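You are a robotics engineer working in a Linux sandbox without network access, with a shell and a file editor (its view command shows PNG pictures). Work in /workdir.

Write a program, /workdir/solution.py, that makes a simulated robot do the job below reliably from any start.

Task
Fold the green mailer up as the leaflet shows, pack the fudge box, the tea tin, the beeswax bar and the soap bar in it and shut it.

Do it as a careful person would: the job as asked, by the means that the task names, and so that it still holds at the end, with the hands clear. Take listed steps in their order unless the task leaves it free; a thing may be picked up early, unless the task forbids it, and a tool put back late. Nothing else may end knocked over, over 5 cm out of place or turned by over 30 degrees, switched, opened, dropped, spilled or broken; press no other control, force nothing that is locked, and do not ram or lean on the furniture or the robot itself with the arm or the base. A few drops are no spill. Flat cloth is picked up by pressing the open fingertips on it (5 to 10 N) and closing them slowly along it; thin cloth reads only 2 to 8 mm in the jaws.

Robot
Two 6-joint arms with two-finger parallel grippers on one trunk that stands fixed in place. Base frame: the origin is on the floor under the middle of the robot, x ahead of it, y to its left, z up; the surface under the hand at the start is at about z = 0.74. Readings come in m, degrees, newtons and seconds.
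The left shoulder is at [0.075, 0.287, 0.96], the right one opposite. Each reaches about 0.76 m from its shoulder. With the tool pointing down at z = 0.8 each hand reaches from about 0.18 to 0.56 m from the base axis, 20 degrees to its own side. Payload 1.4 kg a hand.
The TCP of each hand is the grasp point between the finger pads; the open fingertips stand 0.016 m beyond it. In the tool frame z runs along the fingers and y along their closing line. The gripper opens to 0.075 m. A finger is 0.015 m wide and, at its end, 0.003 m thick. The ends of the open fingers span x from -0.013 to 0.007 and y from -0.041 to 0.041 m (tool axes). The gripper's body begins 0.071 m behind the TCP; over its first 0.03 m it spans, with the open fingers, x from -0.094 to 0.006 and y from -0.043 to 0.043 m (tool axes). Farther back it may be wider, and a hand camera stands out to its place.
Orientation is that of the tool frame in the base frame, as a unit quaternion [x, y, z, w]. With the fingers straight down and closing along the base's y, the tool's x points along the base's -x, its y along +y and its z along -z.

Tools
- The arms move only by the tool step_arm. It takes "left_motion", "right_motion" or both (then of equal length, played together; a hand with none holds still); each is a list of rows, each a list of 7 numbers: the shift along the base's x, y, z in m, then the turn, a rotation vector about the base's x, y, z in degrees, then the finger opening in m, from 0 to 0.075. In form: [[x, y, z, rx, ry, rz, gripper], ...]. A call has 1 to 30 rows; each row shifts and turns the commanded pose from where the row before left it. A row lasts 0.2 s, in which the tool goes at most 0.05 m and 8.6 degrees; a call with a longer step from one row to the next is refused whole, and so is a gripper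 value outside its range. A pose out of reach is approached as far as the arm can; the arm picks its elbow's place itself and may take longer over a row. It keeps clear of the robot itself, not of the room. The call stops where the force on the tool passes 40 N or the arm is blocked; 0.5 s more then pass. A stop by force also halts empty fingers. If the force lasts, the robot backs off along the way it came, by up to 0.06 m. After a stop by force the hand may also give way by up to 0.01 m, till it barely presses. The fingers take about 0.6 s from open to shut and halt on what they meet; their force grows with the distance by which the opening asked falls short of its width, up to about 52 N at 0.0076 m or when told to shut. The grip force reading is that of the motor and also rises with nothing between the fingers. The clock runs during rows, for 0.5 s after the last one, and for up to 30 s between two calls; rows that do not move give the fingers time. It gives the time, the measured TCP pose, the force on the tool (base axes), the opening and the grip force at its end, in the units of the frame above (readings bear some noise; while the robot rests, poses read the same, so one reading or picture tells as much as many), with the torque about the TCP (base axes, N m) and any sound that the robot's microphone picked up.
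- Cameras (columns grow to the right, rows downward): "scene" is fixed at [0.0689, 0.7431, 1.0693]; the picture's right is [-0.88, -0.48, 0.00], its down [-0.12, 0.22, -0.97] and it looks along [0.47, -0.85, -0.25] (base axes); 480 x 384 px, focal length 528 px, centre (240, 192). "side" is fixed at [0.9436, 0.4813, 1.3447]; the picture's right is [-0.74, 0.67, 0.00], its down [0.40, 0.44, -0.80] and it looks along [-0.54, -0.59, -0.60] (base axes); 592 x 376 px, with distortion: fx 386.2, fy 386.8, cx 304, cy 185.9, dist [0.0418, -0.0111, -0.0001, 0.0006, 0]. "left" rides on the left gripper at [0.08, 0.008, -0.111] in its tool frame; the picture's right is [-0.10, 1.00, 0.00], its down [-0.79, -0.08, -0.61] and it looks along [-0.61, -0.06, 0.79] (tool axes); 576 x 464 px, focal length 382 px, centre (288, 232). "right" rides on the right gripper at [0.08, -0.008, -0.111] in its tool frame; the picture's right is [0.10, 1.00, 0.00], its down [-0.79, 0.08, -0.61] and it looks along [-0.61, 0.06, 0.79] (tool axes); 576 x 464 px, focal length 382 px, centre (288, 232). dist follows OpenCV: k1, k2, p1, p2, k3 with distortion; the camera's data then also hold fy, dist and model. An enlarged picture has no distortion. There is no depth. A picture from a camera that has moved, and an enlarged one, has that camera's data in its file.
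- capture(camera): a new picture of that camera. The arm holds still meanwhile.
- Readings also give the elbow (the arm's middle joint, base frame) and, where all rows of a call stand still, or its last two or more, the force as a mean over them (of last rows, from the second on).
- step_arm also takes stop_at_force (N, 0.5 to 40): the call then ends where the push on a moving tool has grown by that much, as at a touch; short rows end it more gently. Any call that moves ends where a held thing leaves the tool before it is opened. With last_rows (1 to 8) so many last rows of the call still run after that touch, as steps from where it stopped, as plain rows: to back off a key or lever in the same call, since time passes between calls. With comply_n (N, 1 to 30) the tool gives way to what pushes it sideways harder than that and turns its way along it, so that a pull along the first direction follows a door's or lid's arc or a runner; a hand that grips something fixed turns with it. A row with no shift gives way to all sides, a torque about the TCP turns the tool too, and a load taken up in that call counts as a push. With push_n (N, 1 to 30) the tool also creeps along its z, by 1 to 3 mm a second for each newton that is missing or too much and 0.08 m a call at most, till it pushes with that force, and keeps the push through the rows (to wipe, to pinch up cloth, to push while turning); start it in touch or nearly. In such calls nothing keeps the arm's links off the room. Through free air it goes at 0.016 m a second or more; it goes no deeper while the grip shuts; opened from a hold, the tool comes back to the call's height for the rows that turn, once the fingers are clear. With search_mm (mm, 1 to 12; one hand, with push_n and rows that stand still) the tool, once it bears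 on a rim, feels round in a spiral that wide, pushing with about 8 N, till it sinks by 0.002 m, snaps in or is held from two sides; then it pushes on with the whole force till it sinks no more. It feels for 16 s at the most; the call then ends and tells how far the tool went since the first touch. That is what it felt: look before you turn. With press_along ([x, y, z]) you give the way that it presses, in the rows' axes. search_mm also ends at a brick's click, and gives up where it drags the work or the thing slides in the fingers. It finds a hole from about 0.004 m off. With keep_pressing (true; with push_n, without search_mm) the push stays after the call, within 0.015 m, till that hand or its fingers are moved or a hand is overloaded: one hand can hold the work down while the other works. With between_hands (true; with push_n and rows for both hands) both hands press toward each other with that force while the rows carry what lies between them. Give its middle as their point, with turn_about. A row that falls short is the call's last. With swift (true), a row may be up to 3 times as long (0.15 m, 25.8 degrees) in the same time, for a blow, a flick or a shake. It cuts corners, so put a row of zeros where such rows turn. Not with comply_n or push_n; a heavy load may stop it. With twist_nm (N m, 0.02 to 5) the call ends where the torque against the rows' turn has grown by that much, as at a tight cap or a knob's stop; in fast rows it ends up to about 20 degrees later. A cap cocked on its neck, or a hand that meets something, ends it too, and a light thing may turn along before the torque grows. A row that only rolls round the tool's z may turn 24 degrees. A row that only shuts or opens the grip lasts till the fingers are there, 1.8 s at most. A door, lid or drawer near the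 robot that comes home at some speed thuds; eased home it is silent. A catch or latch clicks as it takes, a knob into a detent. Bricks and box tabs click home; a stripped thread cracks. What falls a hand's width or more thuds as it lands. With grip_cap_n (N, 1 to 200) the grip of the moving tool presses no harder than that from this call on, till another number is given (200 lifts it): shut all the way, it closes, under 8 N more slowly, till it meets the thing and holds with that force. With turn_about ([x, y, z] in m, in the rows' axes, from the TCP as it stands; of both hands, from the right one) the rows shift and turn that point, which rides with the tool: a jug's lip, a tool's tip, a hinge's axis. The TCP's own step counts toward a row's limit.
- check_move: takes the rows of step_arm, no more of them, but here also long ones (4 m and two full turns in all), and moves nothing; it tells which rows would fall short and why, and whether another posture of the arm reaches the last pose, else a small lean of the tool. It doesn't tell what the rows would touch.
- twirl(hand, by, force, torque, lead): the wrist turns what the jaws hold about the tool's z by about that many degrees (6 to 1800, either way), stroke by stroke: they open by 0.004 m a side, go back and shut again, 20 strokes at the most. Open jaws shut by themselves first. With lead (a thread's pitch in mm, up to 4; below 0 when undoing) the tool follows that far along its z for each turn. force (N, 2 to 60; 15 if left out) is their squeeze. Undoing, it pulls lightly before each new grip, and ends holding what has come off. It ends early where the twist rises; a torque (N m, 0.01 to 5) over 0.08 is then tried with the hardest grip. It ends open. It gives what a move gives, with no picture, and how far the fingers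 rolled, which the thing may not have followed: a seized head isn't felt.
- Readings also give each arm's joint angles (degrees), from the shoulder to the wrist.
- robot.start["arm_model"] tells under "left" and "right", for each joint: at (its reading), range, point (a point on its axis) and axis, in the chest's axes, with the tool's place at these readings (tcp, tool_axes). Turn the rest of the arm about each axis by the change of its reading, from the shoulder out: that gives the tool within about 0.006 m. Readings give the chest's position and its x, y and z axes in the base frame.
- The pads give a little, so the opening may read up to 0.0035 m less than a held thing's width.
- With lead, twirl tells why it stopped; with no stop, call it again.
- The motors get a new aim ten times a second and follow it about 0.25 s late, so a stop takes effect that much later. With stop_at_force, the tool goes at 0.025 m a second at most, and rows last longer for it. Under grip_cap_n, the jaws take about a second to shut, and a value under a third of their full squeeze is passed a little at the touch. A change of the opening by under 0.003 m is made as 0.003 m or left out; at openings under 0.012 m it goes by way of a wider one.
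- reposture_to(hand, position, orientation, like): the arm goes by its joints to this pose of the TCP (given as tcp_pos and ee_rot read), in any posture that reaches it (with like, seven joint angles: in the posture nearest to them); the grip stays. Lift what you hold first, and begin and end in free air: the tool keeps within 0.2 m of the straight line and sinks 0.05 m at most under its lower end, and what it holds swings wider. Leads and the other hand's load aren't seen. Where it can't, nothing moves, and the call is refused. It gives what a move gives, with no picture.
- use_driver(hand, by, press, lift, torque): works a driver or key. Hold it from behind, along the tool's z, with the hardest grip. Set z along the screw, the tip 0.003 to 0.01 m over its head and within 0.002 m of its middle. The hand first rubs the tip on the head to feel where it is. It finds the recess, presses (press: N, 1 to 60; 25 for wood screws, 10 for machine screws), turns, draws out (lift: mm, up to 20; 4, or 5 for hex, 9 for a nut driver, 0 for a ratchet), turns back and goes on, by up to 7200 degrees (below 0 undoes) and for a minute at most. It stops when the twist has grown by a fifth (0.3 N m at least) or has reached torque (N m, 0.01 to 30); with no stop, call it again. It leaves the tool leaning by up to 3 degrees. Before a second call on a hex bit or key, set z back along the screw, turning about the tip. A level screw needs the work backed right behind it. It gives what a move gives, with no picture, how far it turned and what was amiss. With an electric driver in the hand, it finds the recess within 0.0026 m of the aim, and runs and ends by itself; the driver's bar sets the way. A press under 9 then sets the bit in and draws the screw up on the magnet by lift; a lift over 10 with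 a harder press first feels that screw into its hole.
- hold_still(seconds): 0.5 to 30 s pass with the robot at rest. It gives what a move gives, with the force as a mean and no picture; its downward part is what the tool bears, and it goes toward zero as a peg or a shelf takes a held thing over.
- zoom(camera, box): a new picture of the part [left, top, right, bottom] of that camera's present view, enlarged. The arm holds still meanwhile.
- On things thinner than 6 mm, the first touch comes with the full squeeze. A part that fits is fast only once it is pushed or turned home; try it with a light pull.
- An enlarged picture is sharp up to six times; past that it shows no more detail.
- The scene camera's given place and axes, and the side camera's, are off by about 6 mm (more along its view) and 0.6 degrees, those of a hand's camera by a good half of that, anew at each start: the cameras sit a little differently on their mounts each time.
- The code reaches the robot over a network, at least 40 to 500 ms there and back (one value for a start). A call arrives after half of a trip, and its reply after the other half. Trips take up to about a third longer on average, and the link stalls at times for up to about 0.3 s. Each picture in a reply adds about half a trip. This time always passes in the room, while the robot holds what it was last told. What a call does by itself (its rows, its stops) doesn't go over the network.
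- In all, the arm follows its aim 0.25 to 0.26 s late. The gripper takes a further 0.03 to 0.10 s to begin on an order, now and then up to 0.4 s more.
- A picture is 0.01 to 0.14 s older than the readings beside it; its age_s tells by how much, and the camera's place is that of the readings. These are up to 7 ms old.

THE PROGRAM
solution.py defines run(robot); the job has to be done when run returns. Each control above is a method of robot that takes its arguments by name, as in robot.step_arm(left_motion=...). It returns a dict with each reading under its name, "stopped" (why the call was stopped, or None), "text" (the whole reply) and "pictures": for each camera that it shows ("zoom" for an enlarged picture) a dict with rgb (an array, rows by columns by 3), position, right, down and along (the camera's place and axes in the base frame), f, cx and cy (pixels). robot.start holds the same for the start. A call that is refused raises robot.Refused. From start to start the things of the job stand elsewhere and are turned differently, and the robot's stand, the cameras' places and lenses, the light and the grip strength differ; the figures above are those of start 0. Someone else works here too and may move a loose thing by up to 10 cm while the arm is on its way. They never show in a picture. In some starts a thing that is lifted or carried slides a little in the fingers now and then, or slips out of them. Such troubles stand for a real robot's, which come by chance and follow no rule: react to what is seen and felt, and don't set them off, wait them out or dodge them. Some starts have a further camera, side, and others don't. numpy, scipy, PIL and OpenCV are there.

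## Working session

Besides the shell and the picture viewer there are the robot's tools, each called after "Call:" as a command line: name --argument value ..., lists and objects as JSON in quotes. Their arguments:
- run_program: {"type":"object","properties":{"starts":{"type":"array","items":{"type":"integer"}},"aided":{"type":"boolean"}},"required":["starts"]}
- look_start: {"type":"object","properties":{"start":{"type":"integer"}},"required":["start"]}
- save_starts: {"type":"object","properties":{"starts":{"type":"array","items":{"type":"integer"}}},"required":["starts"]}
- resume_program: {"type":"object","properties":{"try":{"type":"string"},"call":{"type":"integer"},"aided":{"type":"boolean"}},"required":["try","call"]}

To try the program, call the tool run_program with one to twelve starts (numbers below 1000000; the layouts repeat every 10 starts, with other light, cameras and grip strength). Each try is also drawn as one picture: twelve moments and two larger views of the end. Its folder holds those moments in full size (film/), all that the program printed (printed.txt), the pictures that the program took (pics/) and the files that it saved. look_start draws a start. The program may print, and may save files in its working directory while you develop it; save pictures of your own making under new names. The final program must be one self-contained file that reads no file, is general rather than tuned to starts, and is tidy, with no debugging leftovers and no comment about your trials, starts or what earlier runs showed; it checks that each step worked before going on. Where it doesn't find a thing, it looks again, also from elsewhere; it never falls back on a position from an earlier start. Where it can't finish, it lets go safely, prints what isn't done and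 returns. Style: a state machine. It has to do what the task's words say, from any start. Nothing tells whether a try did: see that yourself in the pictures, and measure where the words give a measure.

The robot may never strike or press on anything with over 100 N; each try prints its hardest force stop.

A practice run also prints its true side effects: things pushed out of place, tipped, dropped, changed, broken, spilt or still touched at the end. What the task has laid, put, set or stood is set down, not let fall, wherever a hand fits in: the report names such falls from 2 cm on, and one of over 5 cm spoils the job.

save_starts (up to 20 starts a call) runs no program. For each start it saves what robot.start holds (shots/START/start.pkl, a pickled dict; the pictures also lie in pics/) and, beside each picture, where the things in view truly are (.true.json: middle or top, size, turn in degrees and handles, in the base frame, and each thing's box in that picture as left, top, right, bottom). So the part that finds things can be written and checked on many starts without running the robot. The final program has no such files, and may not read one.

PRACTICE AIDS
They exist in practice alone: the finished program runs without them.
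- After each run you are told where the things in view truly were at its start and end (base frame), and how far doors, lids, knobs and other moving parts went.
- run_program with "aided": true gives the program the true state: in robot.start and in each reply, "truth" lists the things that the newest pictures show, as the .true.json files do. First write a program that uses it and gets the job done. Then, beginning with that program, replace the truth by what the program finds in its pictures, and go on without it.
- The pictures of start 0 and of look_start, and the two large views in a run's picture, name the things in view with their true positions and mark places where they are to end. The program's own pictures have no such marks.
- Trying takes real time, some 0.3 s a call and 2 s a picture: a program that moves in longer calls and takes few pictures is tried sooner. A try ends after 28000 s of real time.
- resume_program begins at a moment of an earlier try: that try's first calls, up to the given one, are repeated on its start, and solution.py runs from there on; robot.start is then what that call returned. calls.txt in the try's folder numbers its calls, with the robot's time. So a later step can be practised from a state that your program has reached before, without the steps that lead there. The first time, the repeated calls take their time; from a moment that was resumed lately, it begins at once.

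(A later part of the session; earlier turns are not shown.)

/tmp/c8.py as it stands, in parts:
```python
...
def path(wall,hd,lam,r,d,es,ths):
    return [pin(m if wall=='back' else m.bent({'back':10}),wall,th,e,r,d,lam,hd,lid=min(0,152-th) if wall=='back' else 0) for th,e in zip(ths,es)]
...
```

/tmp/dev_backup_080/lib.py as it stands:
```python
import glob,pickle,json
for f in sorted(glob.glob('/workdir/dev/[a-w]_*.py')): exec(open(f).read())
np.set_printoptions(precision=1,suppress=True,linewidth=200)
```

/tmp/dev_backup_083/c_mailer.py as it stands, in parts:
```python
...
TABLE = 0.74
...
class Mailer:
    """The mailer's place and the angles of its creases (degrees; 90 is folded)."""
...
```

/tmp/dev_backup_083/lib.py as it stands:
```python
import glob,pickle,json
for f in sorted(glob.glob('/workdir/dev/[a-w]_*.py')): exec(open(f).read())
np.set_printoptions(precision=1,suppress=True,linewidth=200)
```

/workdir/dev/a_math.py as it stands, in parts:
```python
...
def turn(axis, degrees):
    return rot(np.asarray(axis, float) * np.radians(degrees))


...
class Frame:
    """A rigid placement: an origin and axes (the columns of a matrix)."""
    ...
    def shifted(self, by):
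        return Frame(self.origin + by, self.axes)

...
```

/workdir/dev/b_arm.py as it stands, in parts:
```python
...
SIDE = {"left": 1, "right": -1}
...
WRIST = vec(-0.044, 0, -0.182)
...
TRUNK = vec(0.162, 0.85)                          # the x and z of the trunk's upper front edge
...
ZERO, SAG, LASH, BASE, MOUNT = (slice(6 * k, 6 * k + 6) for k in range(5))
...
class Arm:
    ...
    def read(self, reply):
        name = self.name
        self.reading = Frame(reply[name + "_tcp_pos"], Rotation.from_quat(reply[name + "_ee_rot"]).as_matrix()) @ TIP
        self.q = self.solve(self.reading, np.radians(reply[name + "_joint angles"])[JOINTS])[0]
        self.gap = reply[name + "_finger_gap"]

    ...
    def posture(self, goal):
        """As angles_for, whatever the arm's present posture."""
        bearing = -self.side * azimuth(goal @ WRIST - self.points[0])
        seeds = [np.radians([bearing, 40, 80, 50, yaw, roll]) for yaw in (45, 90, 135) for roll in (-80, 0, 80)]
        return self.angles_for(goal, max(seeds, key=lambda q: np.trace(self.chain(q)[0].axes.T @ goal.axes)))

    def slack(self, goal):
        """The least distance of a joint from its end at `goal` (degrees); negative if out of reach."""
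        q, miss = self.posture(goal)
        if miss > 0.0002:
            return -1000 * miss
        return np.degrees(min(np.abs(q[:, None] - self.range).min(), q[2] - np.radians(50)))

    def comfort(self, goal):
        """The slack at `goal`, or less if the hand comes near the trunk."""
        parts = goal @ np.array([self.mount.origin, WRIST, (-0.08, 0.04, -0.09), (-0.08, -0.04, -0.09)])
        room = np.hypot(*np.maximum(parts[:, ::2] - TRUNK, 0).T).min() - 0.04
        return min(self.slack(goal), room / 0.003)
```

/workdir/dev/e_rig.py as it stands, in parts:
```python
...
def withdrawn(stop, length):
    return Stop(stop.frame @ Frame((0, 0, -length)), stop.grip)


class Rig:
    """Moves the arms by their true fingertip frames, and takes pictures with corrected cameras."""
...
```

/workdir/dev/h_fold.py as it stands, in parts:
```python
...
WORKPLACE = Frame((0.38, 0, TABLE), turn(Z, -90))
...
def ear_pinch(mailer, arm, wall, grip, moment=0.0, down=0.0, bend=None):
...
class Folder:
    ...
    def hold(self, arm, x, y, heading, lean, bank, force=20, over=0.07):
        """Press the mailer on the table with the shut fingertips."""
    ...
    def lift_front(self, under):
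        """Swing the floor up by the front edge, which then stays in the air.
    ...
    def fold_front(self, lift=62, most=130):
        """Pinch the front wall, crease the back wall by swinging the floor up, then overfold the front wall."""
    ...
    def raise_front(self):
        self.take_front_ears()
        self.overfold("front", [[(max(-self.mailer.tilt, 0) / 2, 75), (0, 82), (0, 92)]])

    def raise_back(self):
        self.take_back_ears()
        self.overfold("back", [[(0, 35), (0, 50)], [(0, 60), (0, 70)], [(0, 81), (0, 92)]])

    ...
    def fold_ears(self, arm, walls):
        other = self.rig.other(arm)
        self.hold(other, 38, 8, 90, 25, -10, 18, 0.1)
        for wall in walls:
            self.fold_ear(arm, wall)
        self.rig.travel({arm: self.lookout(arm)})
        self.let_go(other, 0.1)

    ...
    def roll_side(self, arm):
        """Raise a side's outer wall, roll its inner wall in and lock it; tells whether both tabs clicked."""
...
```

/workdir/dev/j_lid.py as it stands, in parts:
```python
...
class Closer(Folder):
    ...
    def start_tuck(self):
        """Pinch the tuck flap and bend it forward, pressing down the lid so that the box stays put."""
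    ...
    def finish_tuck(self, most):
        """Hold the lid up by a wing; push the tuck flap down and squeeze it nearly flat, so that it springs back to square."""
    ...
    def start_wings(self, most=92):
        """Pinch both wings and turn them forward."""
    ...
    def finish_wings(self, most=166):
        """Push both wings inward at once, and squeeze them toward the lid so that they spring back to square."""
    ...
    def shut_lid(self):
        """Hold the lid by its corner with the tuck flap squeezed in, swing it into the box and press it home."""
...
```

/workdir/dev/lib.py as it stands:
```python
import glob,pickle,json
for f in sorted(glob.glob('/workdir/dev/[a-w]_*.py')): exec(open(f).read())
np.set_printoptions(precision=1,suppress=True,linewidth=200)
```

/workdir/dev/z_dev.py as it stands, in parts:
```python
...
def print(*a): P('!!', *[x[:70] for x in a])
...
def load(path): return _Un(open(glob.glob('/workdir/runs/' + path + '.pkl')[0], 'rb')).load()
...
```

```bash
cd /workdir/dev; cat l_job.py z_dev.py zz_off.py
```

```text
# ---------------------------------------------------------------- the job

EARS = [f"{hand} {wall} ear" for hand in ("right", "left") for wall in ("back", "front")]
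WALLS, WINGS = ["front", "back"], ["left wing", "right wing"]
DOUBTS = {"start_front": WALLS, "raise_front": WALLS, "raise_back": WALLS, "fold_ears": EARS,
          "roll_sides": ["left outer", "right outer"], "pack": [], "start_tuck": ["tuck"], "finish_tuck": ["tuck"],
          "start_wings": WINGS, "finish_wings": WINGS, "shut_lid": ["lid"]}
PATIENCE = {"clear_table": 24, "place_blank": 16, "fold_ears": 8, "roll_sides": 8, "pack": 16}


class Job:
    """The state machine. A state looks whether its aim is met and names the next one; if not, it works and stays."""

    def __init__(self, robot):
        rig = self.rig = Rig(robot)
        self.survey, self.shover, self.packer, self.folder = Survey(rig), Shover(rig), Packer(rig), Closer(rig, None)
        self.state, self.visits, self.shaken, self.locked = "wake", Counter(), False, set()

    @property
    def angles(self):
        return self.folder.mailer.angles

    def run(self):
        while self.state != "done" and self.visits[self.state] < PATIENCE.get(self.state, 5):
            self.visits[self.state] += 1
            self.step()
        if self.state != "done":
            with suppress(Trouble, self.rig.robot.Refused):
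                self.let_go()
            print(f"Not done: gave up at '{self.state.replace('_', ' ')}'; that step and all later ones remain.")

    def step(self):
        try:
            if self.shaken:
                self.recover()
            self.state = getattr(self, self.state)()
        except (Trouble, self.rig.robot.Refused) as trouble:
            print(f"{self.state.replace('_', ' ')}: {trouble}")
            self.shaken = True

    def let_go(self):
        self.packer.give_up_hold()
        self.rig.back_off()
        self.wake()

    def recover(self):
        """After trouble: let go safely, stand back and look at the mailer anew."""
        self.let_go()
        if self.state in DOUBTS:
            self.folder.observe(DOUBTS[self.state], (*SIDE, "scene"), rocking=self.state in ("start_front", "raise_front"))
        self.shaken = False

    def square_up(self, x=0.378, within=0.012):
        """Bring the mailer back before the robot if it has strayed; tells whether it had."""
        place = Frame((x, 0, TABLE), WORKPLACE.axes)
        miss = self.folder.mailer.frame.minus(place)
        if abs(miss[0]) < within and abs(miss[1]) < 0.02 and abs(miss[5]) < 0.07:
            return False
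        self.folder.square_up(place)
        self.folder.survey()
        return True

    def look_at_blank(self, shift=0):
        """Find the flat blank in the scene camera's and both hands' pictures."""
        rig, arms = self.rig, self.rig.arms.values()
        self.folder.stand_back()
        views = {"scene": rig.watch("scene")} | {arm.name: rig.look(arm) for arm in arms}
        for name, view in views.items():
            if not self.survey.count(name):
                view.spread = np.repeat([0.02, 0.06] if name in SIDE else [0.01, 0.012], 3)
        rough, _ = search_blank(views.values())
        self.folder.mailer, shares, _ = fit(list(views.values()), rough, (0.03, 0.03, 1e-6, 1e-6, 1e-6, 0.2), scales=(45,) + COARSE)
        if max(shares) < 0.4:
            raise Trouble("the flat mailer is not in sight")
        return views

    def wake(self):
        self.folder.stand_back()
        for arm in self.rig.arms.values():
            self.rig.resume(arm, 0)
        return "calibrate"

    def calibrate(self):
        if min(map(self.survey.count, SIDE)) >= 4:
            return "find_goods"
        views = self.look_at_blank()
        self.survey.begin(self.folder.mailer)
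        for name, view in views.items():
            self.survey.add(name, view)
        self.survey.solve()
        self.survey.tour(SURVEY_POSES[:5])
        self.folder.mailer = self.survey.solve()
        return "calibrate"

    def find_goods(self):
        missing = [good for good in self.packer.goods if not good.frame]
        if not missing:
            return "clear_table"
        self.packer.scan(missing)
        return "find_goods"

    def clear_table(self):
        packer = self.packer
        missing = [good for good in packer.goods if not good.frame]
        if missing:
            packer.scan(missing)
            return "clear_table"
        astray = [good for good in packer.goods if not packer.is_parked(good)]
        if not astray:
            return "place_blank"
        good = min(astray, key=lambda good: good.frame.origin[0])
        if packer.best_grip(good, False):
            packer.park(good)
        else:
            packer.draw_in(good)
        return "clear_table"

    def place_blank(self):
        self.look_at_blank()
        frame = self.folder.mailer.frame
        miss = frame.minus(WORKPLACE.shifted(0.008 * X))
        if np.linalg.norm(miss[:2]) < 0.015 and abs(miss[5]) < 0.06:
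            return "recalibrate"
        obstacles = [flat(good.frame.origin) for good in self.packer.goods]
        self.shover.shove(frame, self.shover.plan(frame, WORKPLACE.shifted(0.008 * X), obstacles))
        return "place_blank"

    def recalibrate(self):
        self.survey.begin(self.folder.mailer)
        self.survey.add("scene", self.rig.watch("scene", self.folder.mailer.corners()))
        self.survey.tour(SURVEY_POSES[4:])
        self.folder.mailer = self.survey.solve()
        return "start_front"

    def start_front(self):
        if self.angles["front"] > 50:
            return "raise_front"
        self.folder.start_front()
        self.folder.survey(("front", "back"), rocking=True)
        return "start_front"

    def raise_front(self):
        if self.angles["front"] > 80:
            return "raise_back"
        self.folder.raise_front()
        self.folder.survey(("front", "back"), rocking=True)
        return "raise_front"

    def raise_back(self):
        if self.angles["back"] > 68:
            return "fold_ears"
        self.folder.raise_back()
        self.folder.survey(("back",))
        return "raise_back"

    def fold_ears(self):
        open_ears = [name for name in EARS if self.angles[name] < 68]
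        if not open_ears:
            return "roll_sides"
        hand = open_ears[0].split()[0]
        self.folder.fold_ears(self.rig.arms[hand], [name.split()[1] for name in open_ears if hand in name])
        self.folder.survey([name for name in EARS if hand in name])
        return "fold_ears"

    def roll_sides(self):
        loose = [hand for hand in ("right", "left") if hand not in self.locked]
        if not loose:
            return "pack"
        if self.folder.roll_side(self.rig.arms[loose[0]]):
            self.locked.add(loose[0])
        self.folder.survey()
        return "roll_sides"

    def pack(self):
        packer = self.packer
        waiting = [good for good in packer.goods if not good.packed]
        if not waiting:
            return "start_tuck"
        good = waiting[0]
        if self.square_up():
            pass
        elif not good.frame:
            packer.scan([good])
        elif packer.best_grip(good, True):
            packer.pack(good, self.folder.mailer)
            self.folder.survey()
        elif packer.best_grip(good, False):
            packer.park(good)
        else:
            packer.draw_in(good)
        return "pack"

    def start_tuck(self):
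        if self.angles["tuck"] > 40:
            return "finish_tuck"
        self.square_up()
        self.folder.start_tuck()
        self.folder.survey(("tuck",), cameras=(*SIDE, "scene"))
        return "start_tuck"

    def finish_tuck(self):
        if self.angles["tuck"] > 80:
            return "start_wings"
        self.square_up()
        self.folder.finish_tuck(min(146 + 7 * self.visits["finish_tuck"], 170))
        self.folder.survey(("tuck",), cameras=(*SIDE, "scene"))
        return "finish_tuck"

    def start_wings(self):
        if min(self.angles[hand + " wing"] for hand in SIDE) > 35:
            return "finish_wings"
        self.square_up()
        self.folder.start_wings()
        self.folder.survey(("left wing", "right wing"))
        return "start_wings"

    def finish_wings(self):
        if min(self.angles[hand + " wing"] for hand in SIDE) > 80:
            return "shut_lid"
        self.square_up()
        self.folder.finish_wings()
        self.folder.survey(("left wing", "right wing"))
        return "finish_wings"

    def shut_lid(self):
        if self.angles["lid"] > 86:
            return "done"
        self.square_up()
        self.folder.shut_lid()
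        self.folder.survey(("lid",), cameras=(*SIDE, "scene"))
        return "shut_lid"


def run(robot):
    Job(robot).run()


# ---------------------------------------------------------------- development aids
import pickle, os, time, traceback, io, glob
np.set_printoptions(precision=1, suppress=True, linewidth=200)
LOG = open('log.txt', 'w')
def P(*a): _print(*[np.round(x, 2) if isinstance(x, float) else x for x in a], file=LOG, flush=True)
import builtins; _print = builtins.print
def print(*a): P('!!', *[x[:70] for x in a])
SPY=[None]
class Spy:
    job = None
    def __init__(s, robot, n=0): s.robot, s.n, s.start, s.Refused, s.last, s.T = robot, n, robot.start, robot.Refused, robot.start, {}; s.note(robot.start); SPY[0]=s
    def note(s, r):
        for t in r.get('truth') or ():
            o = s.T.get(t['name']); s.T[t['name']] = t
            if o and s.job and 'now' not in t and 'centre' in t and 'inside' not in t['name']:
                d = np.linalg.norm(vec(*t['centre']) - o['centre']); h = s.job.packer.holding
                f = sys._getframe(); names = set()
                while f: names.add(f.f_code.co_name); f = f.f_back
                own = names & ({'shove', 'lift_front', 'fold_front', 'overfold', 'raise_side', 'square_up'} if 'mailer' in t['name'] else {'draw_in', 'put', 'square_up'})
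                if d > 0.018 and not own and not (h and h[0].name == t['name']) and not any(g.packed and g.name == t['name'] for g in s.job.packer.goods): P(f"   [{s.n}] JUMP {t['name']} {d*1000:.0f} {t['yaw']-o['yaw']:.0f}", *(names & {'travel','hover','pinch','hold','tour','scan','release'}))
    def __getattr__(s, name):
        def call(**k):
            s.n += 1; r = getattr(s.robot, name)(**k); s.last = r; s.note(r)
            extra = [l for l in r['text'].split('\n') if not l.startswith(('left_', 'right_', 'time_s', 'chest', 'truth', 'stops so far')) and 'joints allow' not in l]
            if extra and name not in ('zoom', 'capture') and extra!=['stopped: None']: P('   [%d]' % s.n, ' | '.join(extra)[:300].replace('; the commanded pose is now the measured one',' (reset)').replace(' (the readings are from after the stop)',''), *([r.get('left_ft_force'), r.get('right_ft_force')] if r.get('stopped') else []))
            return r
        return call
def short(k): return k.replace('right ','R').replace('left ','L').replace('front ear','fE').replace('back ear','bE')
def true_mailer(spy):
    return spy.T['green mailer'], {n[13:].replace('lid wing', 'wing').replace('wall top', 'top').replace(' wall', '').replace(' flap', ''): t['now'] for n, t in spy.T.items() if 'now' in t}
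def now_angles(spy): return {n[13:].replace('lid wing', 'wing').replace('wall top', 'top').replace(' wall', '').replace(' flap', ''): t['now'] for t in spy.last.get('truth') or () for n in [t['name']] if 'now' in t}
def T(spy, tag=''):
    if 'green mailer' in spy.T:
        m = spy.T['green mailer']; P('  [%d]' % spy.n, tag, '|', *[round(c*1000) for c in m['centre']], m['yaw'], f"t{m['tilt']}" if m['tilt'] else '', ' '.join(f"{short(k)}={v:.0f}" for k, v in now_angles(spy).items() if abs(v) > 1.5))
    else: P('  [%d]' % spy.n, tag)
def overlay(view, mailer, name):
    im = view.rgb.copy(); im[view.hidden > 0] = im[view.hidden > 0] * 0.8 + 30
    for x, y in view.project(mailer.visible_edges(view.frame.origin)[0]):
        if abs(x) < 2000 and abs(y) < 2000: cv2.circle(im, (int(x), int(y)), 0, (255, 0, 255), -1)
    cv2.imwrite(name + '.png', im[..., ::-1])
class _Pk(pickle.Pickler):
    def persistent_id(s, o):
        if isinstance(o, type) and globals().get(o.__name__) is o and o.__module__ == Frame.__module__: return o.__name__
        if isinstance(o, Spy) or type(o).__name__ == 'function' and o.__name__ == '<lambda>': return 'SPY'
    def reducer_override(s, o):
        if type(o).__module__ == Frame.__module__ and globals().get(type(o).__name__) is type(o): return object.__new__, (type(o),), {k:v for k,v in o.__dict__.items() if k not in ('tones','wood','green_edges')}
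        return NotImplemented
class _Un(pickle.Unpickler):
    def persistent_load(s, n): return globals()[n]
def dump(o, name): _Pk(open(name + '.pkl', 'wb')).dump(o)
def load(path): return _Un(open(glob.glob('/workdir/runs/' + path + '.pkl')[0], 'rb')).load()
def state(arm, M=None):
    t, g = arm.tip, arm.goal
    if M is not None: t, g = M.inverse() @ t, M.inverse() @ g
    return f'{arm.name[0]} {t.origin * 1000} m{np.round(t.minus(g)[:3] * 1000).astype(int)} r{np.degrees(np.linalg.norm(t.minus(g)[3:])):.0f} g{arm.gap * 1000:.1f}'
def wrapped(cls, name):
    def deco(f):
        old = getattr(cls, name); setattr(cls, name, lambda *a, **k: f(old, *a, **k))
    return deco
import sys
def where():
    f = sys._getframe(3); return f'{f.f_code.co_name}'
@wrapped(Rig, 'move')
def _(old, rig, ways, *a, **k):
    old(rig, ways, *a, **k); spy = rig.robot; m = spy.job.folder.mailer
    if m: M = m.rocked(0).frame; T(spy, '.' + where() + ' ' + ' ; '.join(state(a, M) + (f" P{np.round(M.axes.T@a.push).astype(int)}" if a.load.any() else '') + f" F{np.linalg.norm(spy.last[a.name+'_ft_force']):.0f}" for a in ways))
@wrapped(Rig, 'travel')
def _(old, rig, ways, *a, **k):
    old(rig, ways, *a, **k); T(rig.robot, '.' + where() + ' travel ' + ''.join(a.name[0] for a in ways))
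_refit = refit
def refit(views, mailer, *a, **k):
    t0 = time.process_time(); m, sh = _refit(views, mailer, *a, **k); spy = SPY[0]; A = now_angles(spy)
    tm = spy.T.get('green mailer'); err = '' if not tm else f"err {np.round(m.frame.origin[:2]*1000-vec(*tm['centre'][:2])*1000).astype(int)} {wrap(m.frame.yaw-tm['yaw']):.0f}"
    P(' see', *np.round(m.frame.origin[:2]*1000).astype(int), f'{m.frame.yaw:.0f} t{np.degrees(np.arccos(m.frame.axes[2,2])):.0f} {err} sh {sh:.2f}', ' '.join(f"{short(k)}={v:.0f}" + (f"({A[k]:.0f})" if k in A and abs(A[k]-v) > 3 else '') for k, v in m.angles.items() if abs(v) > 4 or abs(A.get(k, 0)) > 9))
    dump((views, mailer, a, k, A), f'v_{spy.n}')
    for i, v in enumerate(views): overlay(v, m, f'o_{spy.n}_{i}')
    return m, sh
def good_err(g, f):
    t = SPY[0].T.get(g.name)
    if f is None: return f'{g.name[:4]} none'
    return f"{g.name[:4]} {np.round(f.origin[:2]*1000).astype(int)} {f.yaw:.0f}" + (f" e{np.round((f.origin[:2]-t['centre'][:2])*1000).astype(int)} {(f.yaw-t['yaw']+90)%180-90:.0f}" if t else '')
_bare = bare_table
def bare_table(views): dump((views, SPY[0].T), f'scan_{SPY[0].n}'); return _bare(views)
@wrapped(Packer, 'scan')
def _(old, p, goods): old(p, goods); P(' scan', *[good_err(g, g.frame) + ';' for g in goods])
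@wrapped(Good, 'locate')
def _(old, g, view, frame, reach, spin):
    f, c = old(g, view, frame, reach, spin); free=0
    if spin < 90 and SPY[0]:
        d = (frame.inverse() @ f).minus(Frame()); P(' loc', good_err(g, f), f'c{c:.2f} d{np.round(d[:2]*1000).astype(int)}'); dump((view, frame, reach, spin, free, g.name), f'g_{SPY[0].n}')
    return f, c
@wrapped(Packer, 'put')
def _(old, p, frame, slide=0.):
    g = p.holding[0]; old(p, frame, slide); frame = frame.shifted(slide); t = SPY[0].T.get(g.name); P(' put', good_err(g, frame), t and f"t{t['tilt']}")
@wrapped(Survey, 'add')
def _(old, s, name, view, *a):
    f0 = view.frame; ok = old(s, name, view, *a); s.__dict__.setdefault('note', []).append(name[0] + (f'{np.linalg.norm((view.frame@Frame((0,0,.2))).minus(f0@Frame((0,0,.2)))[:3])*1000:.0f}' if ok else '-')); return ok
@wrapped(Survey, 'tour')
def _(old, s, poses): old(s, poses); P(' tour', *s.note); s.note = []
@wrapped(Job, 'look_at_blank')
def _(old, j, *a):
    v = old(j, *a); f = j.folder.mailer.frame; T(SPY[0], f'blank {np.round(f.origin[:2]*1000).astype(int)} {f.yaw:.0f}'); return v
@wrapped(Job, 'step')
def _(old, j):
    spy = j.rig.robot
    if getattr(j, 'lastn', -1) != spy.n or True: dump((j, spy.T), f'c_{spy.n}')
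    if j.state in STOP or j.state in DOUBTS and j.visits[j.state] > (TRIES if j.state not in PATIENCE else PATIENCE[j.state] * 3 // 4): P("STOPPED at", j.state); j.state = "done"; return
    if getattr(j, 'lastn', -1) != spy.n: P(f"== {j.state} @{spy.n}")
    j.lastn = spy.n; st = j.state; old(j)
    if j.state != st: j.lastn = -1
    if j.state == 'done' and spy.T: 
        m = spy.T['green mailer']; M = Frame(m['centre'], turn(Z, m['yaw'])); P('END', *[f"{n[:4]} {np.round((M.inverse()@t['centre'])*1000).astype(int)} t{t['tilt']};" for n, t in spy.T.items() if 'mailer' not in n and 'centre' in t], {short(k): round(v) for k, v in true_mailer(spy)[1].items()})
STOP = (); RESUME = None; TRIES = 3
def run(robot):
    try:
        if RESUME:
            job, TT = load(RESUME[0] + '/c_%d' % RESUME[1]); spy = job.rig.robot = Spy(robot, RESUME[1]); spy.T = TT | spy.T
            for g, h in zip(job.packer.goods, list_goods()): g.tint, g.slot, g.lean, g.slide = h.tint, h.slot, h.lean, h.slide
            job.packer.__dict__.setdefault('hand', 1)
            job.visits[job.state] -= 1
            if 'patch' in globals(): patch(job)
        else: spy = Spy(robot); job = Job(spy)
        spy.job = job; job.run()
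    except Exception: P('CRASH', " < ".join(l.strip().split(', line ')[-1] for l in traceback.format_exc().split("\n") if l.strip().startswith("File"))[-300:]); P(traceback.format_exc().split("\n")[-2][:200])
import os; exec(open('/workdir/dev/lib.py').read()); os.chdir('/tmp'); exec(open('/workdir/dev/z_dev.py').read()); P=print=_print
def show_good(path):
    v,fr,reach,spin,free,name=load(path); g=[g for g in list_goods() if g.name==name][0]; f,c=g.locate(v,fr,reach,spin)
    im=v.rgb.copy(); im[v.hidden>0]=im[v.hidden>0]*.7+50
    for F,col in ((fr,(0,255,255)),(f,(255,0,255))): cv2.polylines(im,[np.int32(v.project(g.corners(F))[[1,3,7,5]]*16)],True,col,1,16,4)
    return im[...,::-1]
def mosaic(vs,cell=.0025):
    g=np.ascontiguousarray(table_grid(cell)[::-1].transpose(1,0,2)[::-1]); acc=0; w=1e-6
    for v in vs:
        c,seen=v.sample(v.rgb.astype(np.float32),g); k=(seen/np.linalg.norm(g-v.frame.origin,axis=-1)**8)[...,None]; acc=acc+c*k; w=w+k
    mos=np.uint8(acc/w)[...,::-1].copy(); b=cv2.resize(np.uint8(_bare(vs))[::-1].T[::-1].copy(),mos.shape[1::-1],interpolation=0)
    cv2.drawContours(mos,cv2.findContours(b,cv2.RETR_LIST,1)[0],-1,(255,0,255),1); return mos
```

```bash
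cd /workdir; ./lg 093_start31 300 | tail -22; echo; ./lv 093_start33 190 250 230
```

```text
== pack @519
 loc fudg [330 439] 47 e[2 3] 0 c0.56 d[ 0 -1]
 put fudg [374 57] 2 e[6 6] 1 t0
 see 377 -3 -89 t0 err [4 1] 0 sh 0.58 front=88 back=87 LfE=90 LbE=88 Louter=91 Ltop=81 Linner=90(99) RfE=90 RbE=90 Router=90 Rtop=88(79) Rinner=91(100)
== pack @540
== start_tuck @540
 see 379 -2 -88 t0 err [6 1] 1 sh 0.58 front=89 back=87 tuck=50 LfE=90 LbE=87 Louter=92 Ltop=74(80) Linner=92(99) RfE=90 RbE=90 Router=90 Rtop=90(79) Rinner=92(100)
== start_tuck @560
== finish_tuck @560
 see 381 -1 -90 t0 err [4 0] 1 sh 0.53 front=89 back=89 tuck=83 LfE=87 LbE=80 Louter=91 Ltop=64(80) Linner=96(99) RfE=90 RbE=90 Router=92 Rtop=94(79) Rinner=92(100)
== finish_tuck @583
== start_wings @583
 see 384 -2 -89 t0 err [4 1] 1 sh 0.54 front=90 back=90 tuck=84 LfE=86(90) LbE=83 Louter=90 Ltop=64(80) Linner=95(99) Lwing=44 RfE=90 RbE=90 Router=91 Rtop=96(79) Rinner=92(100) Rwing=46
== start_wings @599
== finish_wings @599
 see 386 -1 -90 t0 err [4 3] 0 sh 0.58 front=90 back=90 tuck=84 LfE=86(90) LbE=86 Louter=93(90) Ltop=64(80) Linner=95(99) Lwing=87 RfE=90 RbE=90 Router=91 Rtop=95(79) Rinner=93(100) Rwing=87
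== finish_wings @614
== shut_lid @614
 see 391 0 -90 t0 err [5 2] -0 sh 0.26 front=88 back=92 lid=113 tuck=90 LfE=84(90) LbE=84 Louter=101(90) Ltop=55(80) Linner=95(99) Lwing=87 RfE=98(90) RbE=90 Router=89 Rtop=97(79) Rinner=94(100) Rwing=87
 see 391 0 -90 t0 err [5 2] -0 sh 0.26 front=88 back=93 lid=112 tuck=90 LfE=86(90) LbE=84 Louter=102(90) Ltop=55(80) Linner=95(99) Lwing=87 RfE=96(90) RbE=91 Router=89 Rtop=97(79) Rinner=95(100) Rwing=87
== shut_lid @639
END fudg [-55 -4 11] t0; tea [ 0 -9 11] t0; bees [62 40 10] t0; soap [ 56 -19 11] t0; leaf [-184 503 132] t0; {'RfE': 90, 'front': 89, 'LfE': 90, 'Louter': 90, 'Ltop': 80, 'Linner': 99, 'Router': 90, 'Rtop': 79, 'LbE': 90, 'Rinner': 100, 'back': 91, 'Lwing': 89, 'lid': 86, 'RbE': 90, 'Rwing': 89, 't

 [190] .let_go l [-45.8 109.7 79.7] m[1 1 4] r1 g0.0 F2 | 389 -12 778 -93.0 t33 front=44 back=32
 [191] .fold_front l [-270.6 -67.7 238.3] m[3 1 3] r1 g75.0 F3 | 388 -12 778 -93.0 t33 front=44 back=32
 [192] .fold_front r [66.5 -85.6 27.1] m[1 -5 -1] r2 g2.2 P[-3 5 -12] F15 | 373 -13 741 -92.0 front=64 back=24
 [193] .fold_front r [66.2 -59. 22.7] m[1 -12 -2] r4 g2.2 P[2 3 -15] F14 | 373 -13 741 -93.0 front=134 back=24
 [194] .fold_front r [67. -73.3 29.8] m[2 -4 -1] r1 g2.2 P[0 1 -2] F3 | 378 -12 743 -92.0 t1 front=85 back=24
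 [195] .fold_front r [65.7 -70.9 32.1] m[1 -1 1] r0 g40.0 F3 | 378 -12 742 -92.0 front=70 back=24
 [196] .fold_front r [65.1 -74.4 153.1] m[0 2 2] r1 g40.0 F3 | 381 -12 757 -92.0 t13 front=69 back=24
 [198] .stand_back travel lr | 385 -12 769 -92.0 t24 front=69
 see 394 -8 -91 t24 err [9 4] 1 sh 0.62 front=67 back=24 RfE=-5(-0)
== start_front @200
== raise_front @200
 [202] .pinch travel lr | 385 -12 769 -92.0 t24 front=69
 [203] .pinch l [-166.2 -50.1 120.2] m[-1 3 0] r0 g50.1 F3 ; r [165.6 -53.8 122. ] m[1 1 2] r0 g50.1 F2 | 385 -12 769 -92.0 t24 front=69
 [204] .pinch l [-129.5 -52.4 92.5] m[1 1 1] r1 g50.1 F2 ; r [129.9 -54.8 93.1] m[0 1 1] r0 g50.1 F4 | 385 -12 769 -92.0 t24 front=69
 [205] .pinch l [-130.1 -52.1 91.6] m[0 2 0] r0 g2.2 F3 ; r [129.9 -54.9 92.4] m[0 1 0] r0 g2.0 F3 | 386 -13 769 -92.0 t24 front=68
 [206] .take_front_ears l [-130.1 -52.2 91.6] m[0 1 0] r0 g2.2 F3 ; r [129.9 -54. 92.4] m[0 -1 0] r0 g2.0 F3 | 386 -13 769 -92.0 t24 front=68
 [207] .overfold l [-129.2 -63.3 38.4] m[1 3 0] r1 g2.2 P[0 2 -11] F12 ; r [130. -64.5 39.8] m[0 1 2] r1 g2.0 P[-1 2 -12] F11 | 380 -12 742 -92.0 front=93
 [208] .overfold l [-128.4 -51.7 37.5] m[1 2 1] r1 g2.2 P[1 2 -15] F16 ; r [129.1 -53. 38.2] m[-1 0 2] r1 g2.2 P[-1 2 -15] F15 | 380 -12 742 -92.0 LfE=-13 RfE=-13 front=121
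 [209] .overfold l [-126.2 -41.8 33.2] m[2 1 2] r1 g2.2 P[0 0 -16] F16 ; r [127.2 -42.8 34.2] m[-1 0 3] r1 g2.2 P[-1 0 -16] F17 | 380 -12 741 -92.0 LfE=-26 RfE=-26
 [210] .overfold l [-124.7 -40.1 34.2] m[1 -1 4] r2 g2.5 P[0 0 -16] F22 ; r [125.4 -41.5 34.7] m[0 -3 5] r1 g2.5 P[-1 0 -16] F21 | 380 -12 741 -92.0 LfE=-36 RfE=-36
 [211] .overfold l [-129.7 -64.7 37.5] m[1 2 -1] r1 g2.2 P[1 0 -3] F4 ; r [129.7 -66.3 39.5] m[-1 1 1] r1 g2.0 P[-2 0 -4] F2 | 380 -12 742 -92.0 LfE=2 RfE=2 front=88
 [212] .overfold l [-134.2 -75.5 37.3] m[1 3 -1] r1 g2.2 P[0 0 1] F3 ; r [126.4 -68.6 39.2] m[2 3 1] r1 g2.0 P[-2 0 -2] F2 | 374 -6 742 -90.0 LfE=3 RfE=2 front=88
 [213] .drop_ears l [-129.5 -64.3 37.9] m[1 3 -1] r1 g30.2 F3 ; r [131.4 -64.5 39.2] m[1 2 1] r1 g30.0 F2 | 374 -6 742 -90.0 t1 LfE=-5 RfE=-5 front=83
 [214] .drop_ears l [-168.4 -64.8 112.3] m[1 2 2] r1 g30.2 F3 ; r [168.7 -65.5 112.5] m[0 1 3] r1 g30.0 F4 | 374 -6 742 -90.0 LfE=-5 RfE=-5 front=83
 [215] .stand_back travel lr | 374 -6 742 -90.0 LfE=-5 RfE=-5
 see 384 -1 -90 t1 err [10 5] 0 sh 0.78 front=83 back=23 LfE=-6 RfE=-6
== raise_front @217
== raise_back @217
 [220] .take_back_ears travel lr | 374 -6 742 -90.0 
 [221] .take_back_ears l [-149.5 87.7 11.7] m[-3 -9 -14] r3 g59.9 F2 ; r [147.3 98.9 28.4] m[1 2 3] r1 g59.9 F2 | 374 -6 742 -90.0 
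!! raise back: something is in the way of a hand
== raise_back @226
 [227] .back_off l [-147.6 95.5 25.4] m[-1 -2 0] r0 g68.0 F5 ; r [146.3 99.6 25.9] m[0 2 1] r0 g68.0 F8 | 374 -6 742 -90.0 
 [228] stopped in row 7 (left hand): the arm was blocked (reset) [-13.3, 1.5, -4.1] [-0.2, -0.7, -0.1]
 [229] .back_off r [163.8 105.1 64.7] m[0 -1 -7] r1 g68.0 F6 | 374 -6 742 -90.0 back=23 RfE=-5
 [231] .stand_back travel lr | 374 -6 742 -90.0 RfE=-5 LfE=-5
 see 384 -2 -90 t1 err [10 4] -0 sh 0.77 front=82 back=23 LfE=-5 RfE=-5
 [239] .take_back_ears travel lr | 374 -6 742 -90.0 
 [240] .take_back_ears l [-149.4 88.6 11.1] m[-3 -9 -14] r2 g59.9 F10 ; r [148. 98.8 29.3] m[2 2 4] r1 g59.9 F8 | 374 -6 742 -90.0 
!! raise back: something is in the way of a hand
== raise_back @246
 [247] .back_off l [-147. 91.7 16.2] m[-1 -6 -9] r2 g68.0 F2 ; r [147.2 98.1 26.2] m[1 1 1] r0 g68.0 F5 | 374 -6 742 -90.0 
 [248] stopped in row 7 (left hand): the arm was blocked (reset) [-10.8, 1.2, -3.2] [0.4, -0.4, 0.2]
 [249] .back_off r [162.5 105. 66.3] m[-1 -1 -5] r1 g68.0 F11 | 374 -6 742 -90.0 
```

```bash
cd /workdir; ls runs/093_start33 | head -50 | tr '\n' ' '; sed -n 215,230p runs/093_start33/calls.txt | cut -c1-260; cat > /tmp/a.py <<'E'
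exec(open('/workdir/dev/zz_off.py').read())
for run,c in (('093_start33',217),('093_start31',None)):
    if c is None:
        import re
        c=int(re.search(r'raise_back @(\d+)',open('/workdir/runs/093_start31/log.txt').read())[1])
    job,TT=load(f'{run}/c_{c}')
    m=job.folder.mailer
    print(run,c,m.frame.origin*1000,m.frame.yaw)
    for arm in job.rig.arms.values():
        print(arm.name,'zero',np.degrees(arm.error[ZERO]),'range',np.degrees(arm.range).ravel())
        p=ear_pinch(m,arm,'back',0.06)
        for nm,f in (('pinch',p.frame),('up',p.frame.shifted(0.03*Z)),('out',withdrawn(p,0.05).frame)):
            q,miss=arm.posture(f); print('  ',nm,np.degrees(q),miss*1000,arm.slack(f),arm.comfort(f))
E
python3 /tmp/a.py
```

```text
c_0.pkl c_106.pkl c_116.pkl c_130.pkl c_136.pkl c_166.pkl c_200.pkl c_217.pkl c_226.pkl c_246.pkl c_277.pkl c_3.pkl c_31.pkl c_46.pkl c_50.pkl c_66.pkl c_86.pkl c_96.pkl calls.txt film film.png g_49.pkl g_53.pkl g_69.pkl log.txt o_175_0.png o_175_1.png o_184_0.png o_184_1.png o_200_0.png o_200_1.png o_217_0.png o_217_1.png o_236_0.png o_236_1.png o_236_2.png o_256_0.png o_256_1.png o_256_2.png pics printed.txt scan_46.pkl solution.py v_175.pkl v_184.pkl v_200.pkl v_217.pkl v_236.pkl v_256.pkl 215 333.8 s step_arm
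216 333.9 s capture
217 334.0 s capture
218 335.7 s reposture_to
219 336.5 s reposture_to
220 339.5 s step_arm
221 341.1 s step_arm
222 341.9 s reposture_to
223 342.9 s step_arm
224 343.9 s step_arm
225 344.9 s step_arm
226 345.8 s step_arm
227 347.2 s step_arm
228 349.8 s step_arm
229 350.9 s step_arm
230 351.7 s reposture_to
093_start33 217 [384.   -0.8 739.8] -89.95085185422984
left zero [ 0.2 -0.4 -0.9 -4.5  1.4  2.6] range [-148.  173.  -88.  118.    2.  175.  -88.   88.    2.  178. -118.  118.]
   pinch [14.3 75.  30.1 85.7 65.9  0.2] 2.1065944765368666e-05 -19.896089381694946 -19.896089381694946
   up [14.3 71.  31.  87.7 65.9  0.6] 19.933758845431587 -19.933758845431587 -19.933758845431587
   out [12.2 67.1 34.5 87.7 66.1 -1.2] 45.4679845922514 -45.4679845922514 -45.4679845922514
right zero [ 0.1 -0.3  0.7 -3.3 -0.5  3.1] range [-148.  173.  -88.  118.    2.  175.  -88.   88.    2.  178. -118.  118.]
   pinch [14.1 66.  47.8 74.7 67.6 -0.9] 7.039478066290021e-05 -2.225697645387644 -2.225697645387644
   up [14.1 64.4 44.1 80.1 67.6 -0.9] 0.0002723301751373472 -5.911535681649542 -5.911535681649542
   out [11.9 67.  35.4 87.1 67.9 -3.3] 4.057693370535703e-05 -14.619647950408533 -14.619647950408533
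093_start31 274 [382.3   1.2 739.4] -89.82200233373203
left zero [ 0.1  0.1  0.   2.4  1.3 -2.4] range [-148.  173.  -88.  118.    2.  175.  -88.   88.    2.  178. -118.  118.]
   pinch [14.4 55.6 65.7 58.3 66.8  5.2] 0.00024627637346795396 15.670817983816805 15.670817983816805
   up [14.4 53.4 62.8 63.4 66.8  5.2] 0.0004832553444287471 12.76872277213546 12.76872277213546
   out [12.2 53.5 58.8 68.2 66.9  2.8] 0.0006126333895075758 8.84547649072211 8.84547649072211
right zero [ 0.1  0.  -0.1 -2.  -0.5  0.2] range [-148.  173.  -88.  118.    2.  175.  -88.   88.    2.  178. -118.  118.]
   pinch [14.7 61.6 55.7 67.2 68.1  2.6] 3.4654457379100883e-06 5.688218000184846 5.688218000184846
   up [14.6 59.8 52.3 72.4 68.1  2.6] 1.2874731661921185e-05 2.3226425417230114 2.3226425417230114
   out [12.5 60.4 47.4 77.6 68.2  0.2] 7.659073289144154e-05 -2.556898013536745 -2.556898013536745
```

```bash
cd /workdir; cat dev/zz_dry.py /tmp/t2.py; cat > /tmp/a.py <<'E'
exec(open('/workdir/dev/zz_off.py').read())
import re
seen={}
for d in sorted(glob.glob('/workdir/runs/0[89]*')):
    cs=sorted(int(re.search(r'c_(\d+)',f)[1]) for f in glob.glob(d+'/c_*.pkl'))
    if cs and cs[-1]>25: seen[d.split('_')[-1]]=(os.path.basename(d),cs[-1])
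for s,(r,c) in seen.items():
    try:
        job,TT=load(f'{r}/c_{c}')
        a,b=job.rig.left,job.rig.right
        print(r,c,'sh',a.points[0]*1000,'L',np.degrees(a.error[ZERO]),a.error[BASE][:3]*1000,'R',np.degrees(b.error[ZERO]),b.error[BASE][:3]*1000)
    except Exception as e: print(r,c,repr(e)[:80])
E
python3 /tmp/a.py
```

```text
exec(open('/workdir/dev/zz_check.py').read())
import sys
class Dry:
    """Offline stand-in for Rig: prints the margins of each move."""
    def __init__(s):
        s.arms={'left':L,'right':R}; s.left,s.right=L,R; s.at={a:Folder.lookout(None,a) for a in (L,R)}; s.clicks=0; s.cards=True
        for a in (L,R): s.put(a,s.at[a])
    def other(s,a): return R if a is L else L
    def put(s,a,st):
        st=Stop(st.frame,a.grip if st.grip is None else st.grip,*st.load.reshape(2,3)); s.at[a]=st; q=joints(a,st); a.q=a.wanted=a.command=q; a.grip=a.gap=st.grip; return st
    def move(s,ways,speed=0,rest=0,depth=1,**k):
        ways={a:w if isinstance(w,list) else [w] for a,w in ways.items()}; fr=sys._getframe(depth)
        for a,w in ways.items():
            rows=[]
            for i,st in enumerate(w):
                last=s.at[a]; m=getattr(st,'mailer',None) or s.folder.mailer
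                mid=Stop(last.frame.blend(st.frame,.5),last.grip if st.grip is None else st.grip,*((last.load+st.load)/2).reshape(2,3))
                r0=check(a,mid,m,s.at[s.other(a)],quiet=True,lim=0)
                r=check(a,s.put(a,st),m,s.at[s.other(a)],quiet=True,skip=.012,lim=10); rows.append((*np.minimum(r[:4],r0[:4]),r[4]))
            print(f'{fr.f_code.co_name}:{fr.f_lineno} {a.name[0]}',*[f'{n} {min(r[j] for r in rows):.0f}@{np.argmin([r[j] for r in rows])}' for j,n in enumerate(('slack','body','table','other')) if min(r[j] for r in rows)<(15,25,20,40)[j]],
                  *([f'[{i}]'+','.join(f'{d}:{p}/{n}' for d,p,n in r[4][:3]) for i,r in enumerate(rows) if r[4]] if s.cards else []))
    def travel(s,stops,rest=0):
        for a,st in stops.items():
            g=a.grip if st.grip is None else st.grip; way=[]
            for q in np.linspace(a.wanted,joints(a,Stop(st.frame)),9)[1:]: way.append(Stop(a.chain(q)[0],g))
            s.move({a:way},depth=2)
    def settle(s,*a,**k): pass
    def check_pinch(s,*a): pass
    pinch=Rig.pinch
    def grip(s,a,g,**k): a.grip=g
def dry(m):
    rig=Dry(); f=Closer(rig,m); rig.folder=f; f.observe=lambda *a,**k:1.0; return rig,f
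exec(open('/workdir/dev/zz_dry.py').read())
A={'front':89,'back':88}
for h in SIDE: A|={h+' outer':90,h+' top':90,h+' inner':90,h+' front ear':90,h+' back ear':90}
for x in (0.388,):
    print('x',x); rig,f=dry(Mailer(Frame((x,0,TABLE),WORKPLACE.axes),A)); rig.cards=True
    import io,contextlib; b=io.StringIO()
    with contextlib.redirect_stdout(b):
        for n in ('start_tuck','finish_tuck'): getattr(f,n)(); f.stand_back()
    for l in b.getvalue().split('\n'):
        w=l.split()
        if len(w)>2 and w[1]=='l' and ('[' in l and ('tuck' in l[:12] or 'lid' in l[:9] or 'pinch' in l)) or len(w)>2 and any(k in w and int(w[w.index(k)+1].split('@')[0])<t for k,t in (('slack',6),('body',12),('other',15))): print(' ',l)
092_start4 631 sh [ 60.1 300.  919.2] L [ 0.  -0.2  0.2  3.6 -0.6  1. ] [12.4 10.3 -1.9] R [-0.3  0.4  0.2 -0.8 -2.3 -2.8] [-5.4  6.8 -0.2]
093_start30 124 sh [ 60.  299.8 919.2] L [ 0.3  0.2  0.2 -0.8  1.8 -2.6] [-7.9  8.1  3. ] R [-0.2  0.1 -0.2  0.6 -0.9 -2.8] [-5.3 12.6  4.3]
093_start31 639 sh [ 60.  300.  919.1] L [ 0.1  0.1  0.   2.4  1.3 -2.4] [13.4 -1.9 -1.1] R [ 0.1  0.  -0.1 -2.  -0.5  0.2] [-2.6 -2.7  2.3]
093_start32 381 sh [ 60.  300.  919.1] L [-0.1 -0.6  0.2  1.5 -0.5 -2.4] [ 8.3 12.  -0.8] R [-0.   0.5  0.4 -1.2  0.9 -1.5] [-2.3 13.6  5. ]
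093_start33 277 sh [ 60.  300.  919.1] L [ 0.2 -0.4 -0.9 -4.5  1.4  2.6] [-15.4   8.1   0.9] R [ 0.1 -0.3  0.7 -3.3 -0.5  3.1] [ 3.7 -0.9  1.8]
```

```bash
cd /workdir; cat > dev/zz_reach.py <<'E'
exec(open('/workdir/dev/zz_off.py').read())
import sys, copy
job,_=load('093_start31/c_639'); L,R=job.rig.left,job.rig.right
class Rec:
    def __init__(s): s.arms={'left':L,'right':R}; s.left,s.right=L,R; s.clicks=0; s.log=[]
    def other(s,a): return R if a is L else L
    def move(s,ways,*a,**k):
        fr=sys._getframe(1)
        for a,w in ways.items():
            for st in (w if isinstance(w,list) else [w]):
                s.log.append((a.name,st.frame,f'{fr.f_code.co_name}:{fr.f_lineno}'))
            a.q=a.wanted=a.command=a.posture(st.frame)[0]; a.load=np.zeros(6); a.gap=a.grip=st.grip if st.grip is not None else a.grip
    travel=move
    def settle(s,*a,**k): pass
    def check_pinch(s,*a): pass
    pinch=Rig.pinch
A0={'front':89,'back':88}; EA={f'{h} {w} ear':85 for h in SIDE for w in ('front','back')}
def locked(h): return {h+' outer':90,h+' top':90,h+' inner':90}
BOX=A0|EA|locked('left')|locked('right')
STAGES={'start_front':({'back':10},lambda f:(f.hold(f.rig.left,50,109,90,35,0),f.lift_front(True),f.fold_front())),
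 'raise_front':({'front':69,'back':24},lambda f:f.raise_front()),
 'raise_back':({'front':84,'back':24},lambda f:f.raise_back()),
 'ears':({'front':84,'back':82,'left back ear':28,'right back ear':28},lambda f:[f.fold_ears(a,['back','front']) for a in (R,L)]),
 'roll1':(A0|EA,lambda f:f.roll_side(R)),'roll2':(A0|EA|locked('right'),lambda f:f.roll_side(L)),
 'start_tuck':(BOX,lambda f:f.start_tuck()),'finish_tuck':(BOX|{'tuck':50},lambda f:f.finish_tuck(155)),
 'start_wings':(BOX|{'tuck':88},lambda f:f.start_wings()),'finish_wings':(BOX|{'tuck':88,'left wing':46,'right wing':46},lambda f:f.finish_wings()),
 'shut_lid':(BOX|{'tuck':88,'left wing':88,'right wing':88},lambda f:f.shut_lid())}
def record(stage,x):
    global WORKPLACE
    L.error[:]=0;R.error[:]=0; WORKPLACE=Frame((x,0,TABLE),turn(Z,-90))
    rig=Rec(); f=Closer(rig,Mailer(WORKPLACE,STAGES[stage][0])); f.observe=lambda *a,**k:1; f.survey=lambda *a,**k:1; STAGES[stage][1](f); return rig.log
def errs():
    out=[]
    for pitch in (-6,6):
        for yaw,roll in ((0,0),): 
            e=np.zeros(30); e[3]=np.radians(pitch); e[18]=pitch*.003; out.append((f'p{pitch}',e))
    for j,nm in ((4,'y'),(5,'r')):
        for d in (-5,5):
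            e=np.zeros(30); e[j]=np.radians(d); out.append((f'{nm}{d}',e))
    return [('0',np.zeros(30))]+out
def margin(arm,fr):
    q,miss=arm.posture(fr)
    s=-1000*miss if miss>.0003 else np.degrees(min(np.abs(q[:,None]-arm.range).min(),q[2]-np.radians(25)))
    return s
def trunk(arm,fr):
    parts=fr@np.array([arm.mount.origin,WRIST,(-0.08,0.04,-0.09),(-0.08,-0.04,-0.09)]); return (np.hypot(*np.maximum(parts[:,::2]-TRUNK,0).T).min()-.025)*1000
def table(stage,xs):
    for x in xs:
        log=record(stage,x); cells=[]
        for nm,e in errs():
            L.error[:]=e; R.error[:]=e
            m=min(((margin({'left':L,'right':R}[a],fr),a[0]+w.split(':')[0][:9]) for a,fr,w in log)); cells.append((m[0],nm,m[1]))
        print(stage,x,'trunk %.0f'%min(trunk({'left':L,'right':R}[a],fr) for a,fr,w in log),' '.join(f'{nm}:{v:.0f}' for v,nm,w in cells),min(cells)[2],flush=True)
if __name__=='__main__':
    for st in sys.argv[1:]: table(st,(0.35,0.365,0.38,0.395))
E
nproc; (for s in "start_front raise_front raise_back" "ears roll1" "roll2 start_tuck finish_tuck" "start_wings finish_wings shut_lid"; do OMP_NUM_THREADS=1 python3 dev/zz_reach.py $s > "/tmp/r_${s%% *}.txt" 2>&1 & done; wait); cat /tmp/r_*.txt
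```

```text
2
ears 0.35 trunk 3 0:3 p-6:6 p6:1 y-5:3 y5:3 r-5:3 r5:3 rfold_ear
ears 0.365 trunk 13 0:6 p-6:7 p6:3 y-5:6 y5:6 r-5:6 r5:6 rfold_ear
ears 0.38 trunk 25 0:8 p-6:3 p6:5 y-5:8 y5:8 r-5:8 r5:8 lfold_ear
ears 0.395 trunk 38 0:10 p-6:-9 p6:8 y-5:10 y5:10 r-5:10 r5:10 lfold_ear
roll1 0.35 trunk 25 0:26 p-6:25 p6:22 y-5:26 y5:26 r-5:26 r5:26 rbegin_rol
roll1 0.365 trunk 40 0:29 p-6:22 p6:25 y-5:29 y5:29 r-5:29 r5:29 lraise_sid
roll1 0.38 trunk 51 0:28 p-6:19 p6:28 y-5:28 y5:28 r-5:28 r5:28 lraise_sid
roll1 0.395 trunk 63 0:26 p-6:16 p6:32 y-5:26 y5:26 r-5:26 r5:26 lraise_sid
roll2 0.35 trunk 23 0:26 p-6:25 p6:22 y-5:26 y5:26 r-5:26 r5:26 lroll_side
roll2 0.365 trunk 38 0:29 p-6:22 p6:25 y-5:29 y5:29 r-5:29 r5:29 rraise_sid
roll2 0.38 trunk 49 0:28 p-6:19 p6:28 y-5:28 y5:28 r-5:28 r5:28 rraise_sid
roll2 0.395 trunk 61 0:26 p-6:16 p6:32 y-5:26 y5:26 r-5:26 r5:26 rraise_sid
start_tuck 0.35 trunk 93 0:-7 p-6:-4 p6:-107 y-5:-7 y5:-7 r-5:-7 r5:-7 rstart_tuc
start_tuck 0.365 trunk 105 0:-6 p-6:-4 p6:-107 y-5:-6 y5:-6 r-5:-6 r5:-6 lstart_tuc
start_tuck 0.38 trunk 118 0:-6 p-6:-3 p6:-8 y-5:-6 y5:-6 r-5:-6 r5:-6 rstart_tuc
start_tuck 0.395 trunk 131 0:-5 p-6:-2 p6:-8 y-5:-5 y5:-5 r-5:-5 r5:-5 rstart_tuc
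finish_tuck 0.35 trunk 243 0:16 p-6:11 p6:16 y-5:16 y5:15 r-5:18 r5:11 lrelease
finish_tuck 0.365 trunk 258 0:17 p-6:9 p6:16 y-5:17 y5:15 r-5:17 r5:12 lrelease
finish_tuck 0.38 trunk 272 0:15 p-6:5 p6:16 y-5:15 y5:15 r-5:15 r5:12 rfinish_tu
finish_tuck 0.395 trunk 285 0:13 p-6:-8 p6:17 y-5:13 y5:13 r-5:13 r5:12 rfinish_tu
start_front 0.35 trunk -11 0:14 p-6:9 p6:11 y-5:14 y5:14 r-5:14 r5:14 lfold_fron
start_front 0.365 trunk -2 0:15 p-6:9 p6:13 y-5:15 y5:15 r-5:15 r5:15 lfold_fron
start_front 0.38 trunk 11 0:15 p-6:9 p6:15 y-5:15 y5:15 r-5:15 r5:15 lfold_fron
start_front 0.395 trunk 26 0:15 p-6:7 p6:18 y-5:15 y5:15 r-5:15 r5:15 rfold_fron
raise_front 0.35 trunk 18 0:15 p-6:14 p6:11 y-5:15 y5:15 r-5:15 r5:10 rpinch
raise_front 0.365 trunk 30 0:15 p-6:14 p6:14 y-5:15 y5:15 r-5:19 r5:10 rpinch
raise_front 0.38 trunk 44 0:14 p-6:13 p6:15 y-5:14 y5:14 r-5:19 r5:9 rpinch
raise_front 0.395 trunk 58 0:13 p-6:13 p6:14 y-5:13 y5:13 r-5:18 r5:8 rpinch
raise_back 0.35 trunk 79 0:6 p-6:5 p6:6 y-5:6 y5:6 r-5:11 r5:1 roverfold
raise_back 0.365 trunk 94 0:5 p-6:5 p6:6 y-5:5 y5:5 r-5:10 r5:1 loverfold
raise_back 0.38 trunk 109 0:5 p-6:4 p6:5 y-5:5 y5:5 r-5:10 r5:-0 roverfold
raise_back 0.395 trunk 124 0:5 p-6:-3 p6:5 y-5:5 y5:5 r-5:10 r5:-1 rtake_back
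start_wings 0.35 trunk 51 0:10 p-6:13 p6:6 y-5:10 y5:10 r-5:10 r5:10 rstart_win
start_wings 0.365 trunk 66 0:12 p-6:16 p6:9 y-5:12 y5:12 r-5:12 r5:12 rstart_win
start_wings 0.38 trunk 81 0:15 p-6:16 p6:12 y-5:15 y5:15 r-5:15 r5:12 rstart_win
start_wings 0.395 trunk 96 0:17 p-6:13 p6:15 y-5:17 y5:15 r-5:18 r5:12 lpinch
finish_wings 0.35 trunk 194 0:14 p-6:10 p6:13 y-5:14 y5:14 r-5:9 r5:19 rfinish_wi
finish_wings 0.365 trunk 209 0:14 p-6:6 p6:13 y-5:14 y5:14 r-5:9 r5:16 lfinish_wi
finish_wings 0.38 trunk 224 0:13 p-6:3 p6:14 y-5:13 y5:13 r-5:10 r5:13 rfinish_wi
finish_wings 0.395 trunk 239 0:9 p-6:-1 p6:15 y-5:9 y5:9 r-5:9 r5:9 rfinish_wi
shut_lid 0.35 trunk 36 0:17 p-6:17 p6:15 y-5:17 y5:17 r-5:17 r5:17 rshut_lid
shut_lid 0.365 trunk 46 0:20 p-6:12 p6:17 y-5:20 y5:20 r-5:20 r5:20 rshut_lid
shut_lid 0.38 trunk 58 0:19 p-6:7 p6:19 y-5:19 y5:19 r-5:19 r5:19 rshut_lid
shut_lid 0.395 trunk 71 0:15 p-6:1 p6:21 y-5:15 y5:15 r-5:15 r5:15 rshut_lid
```

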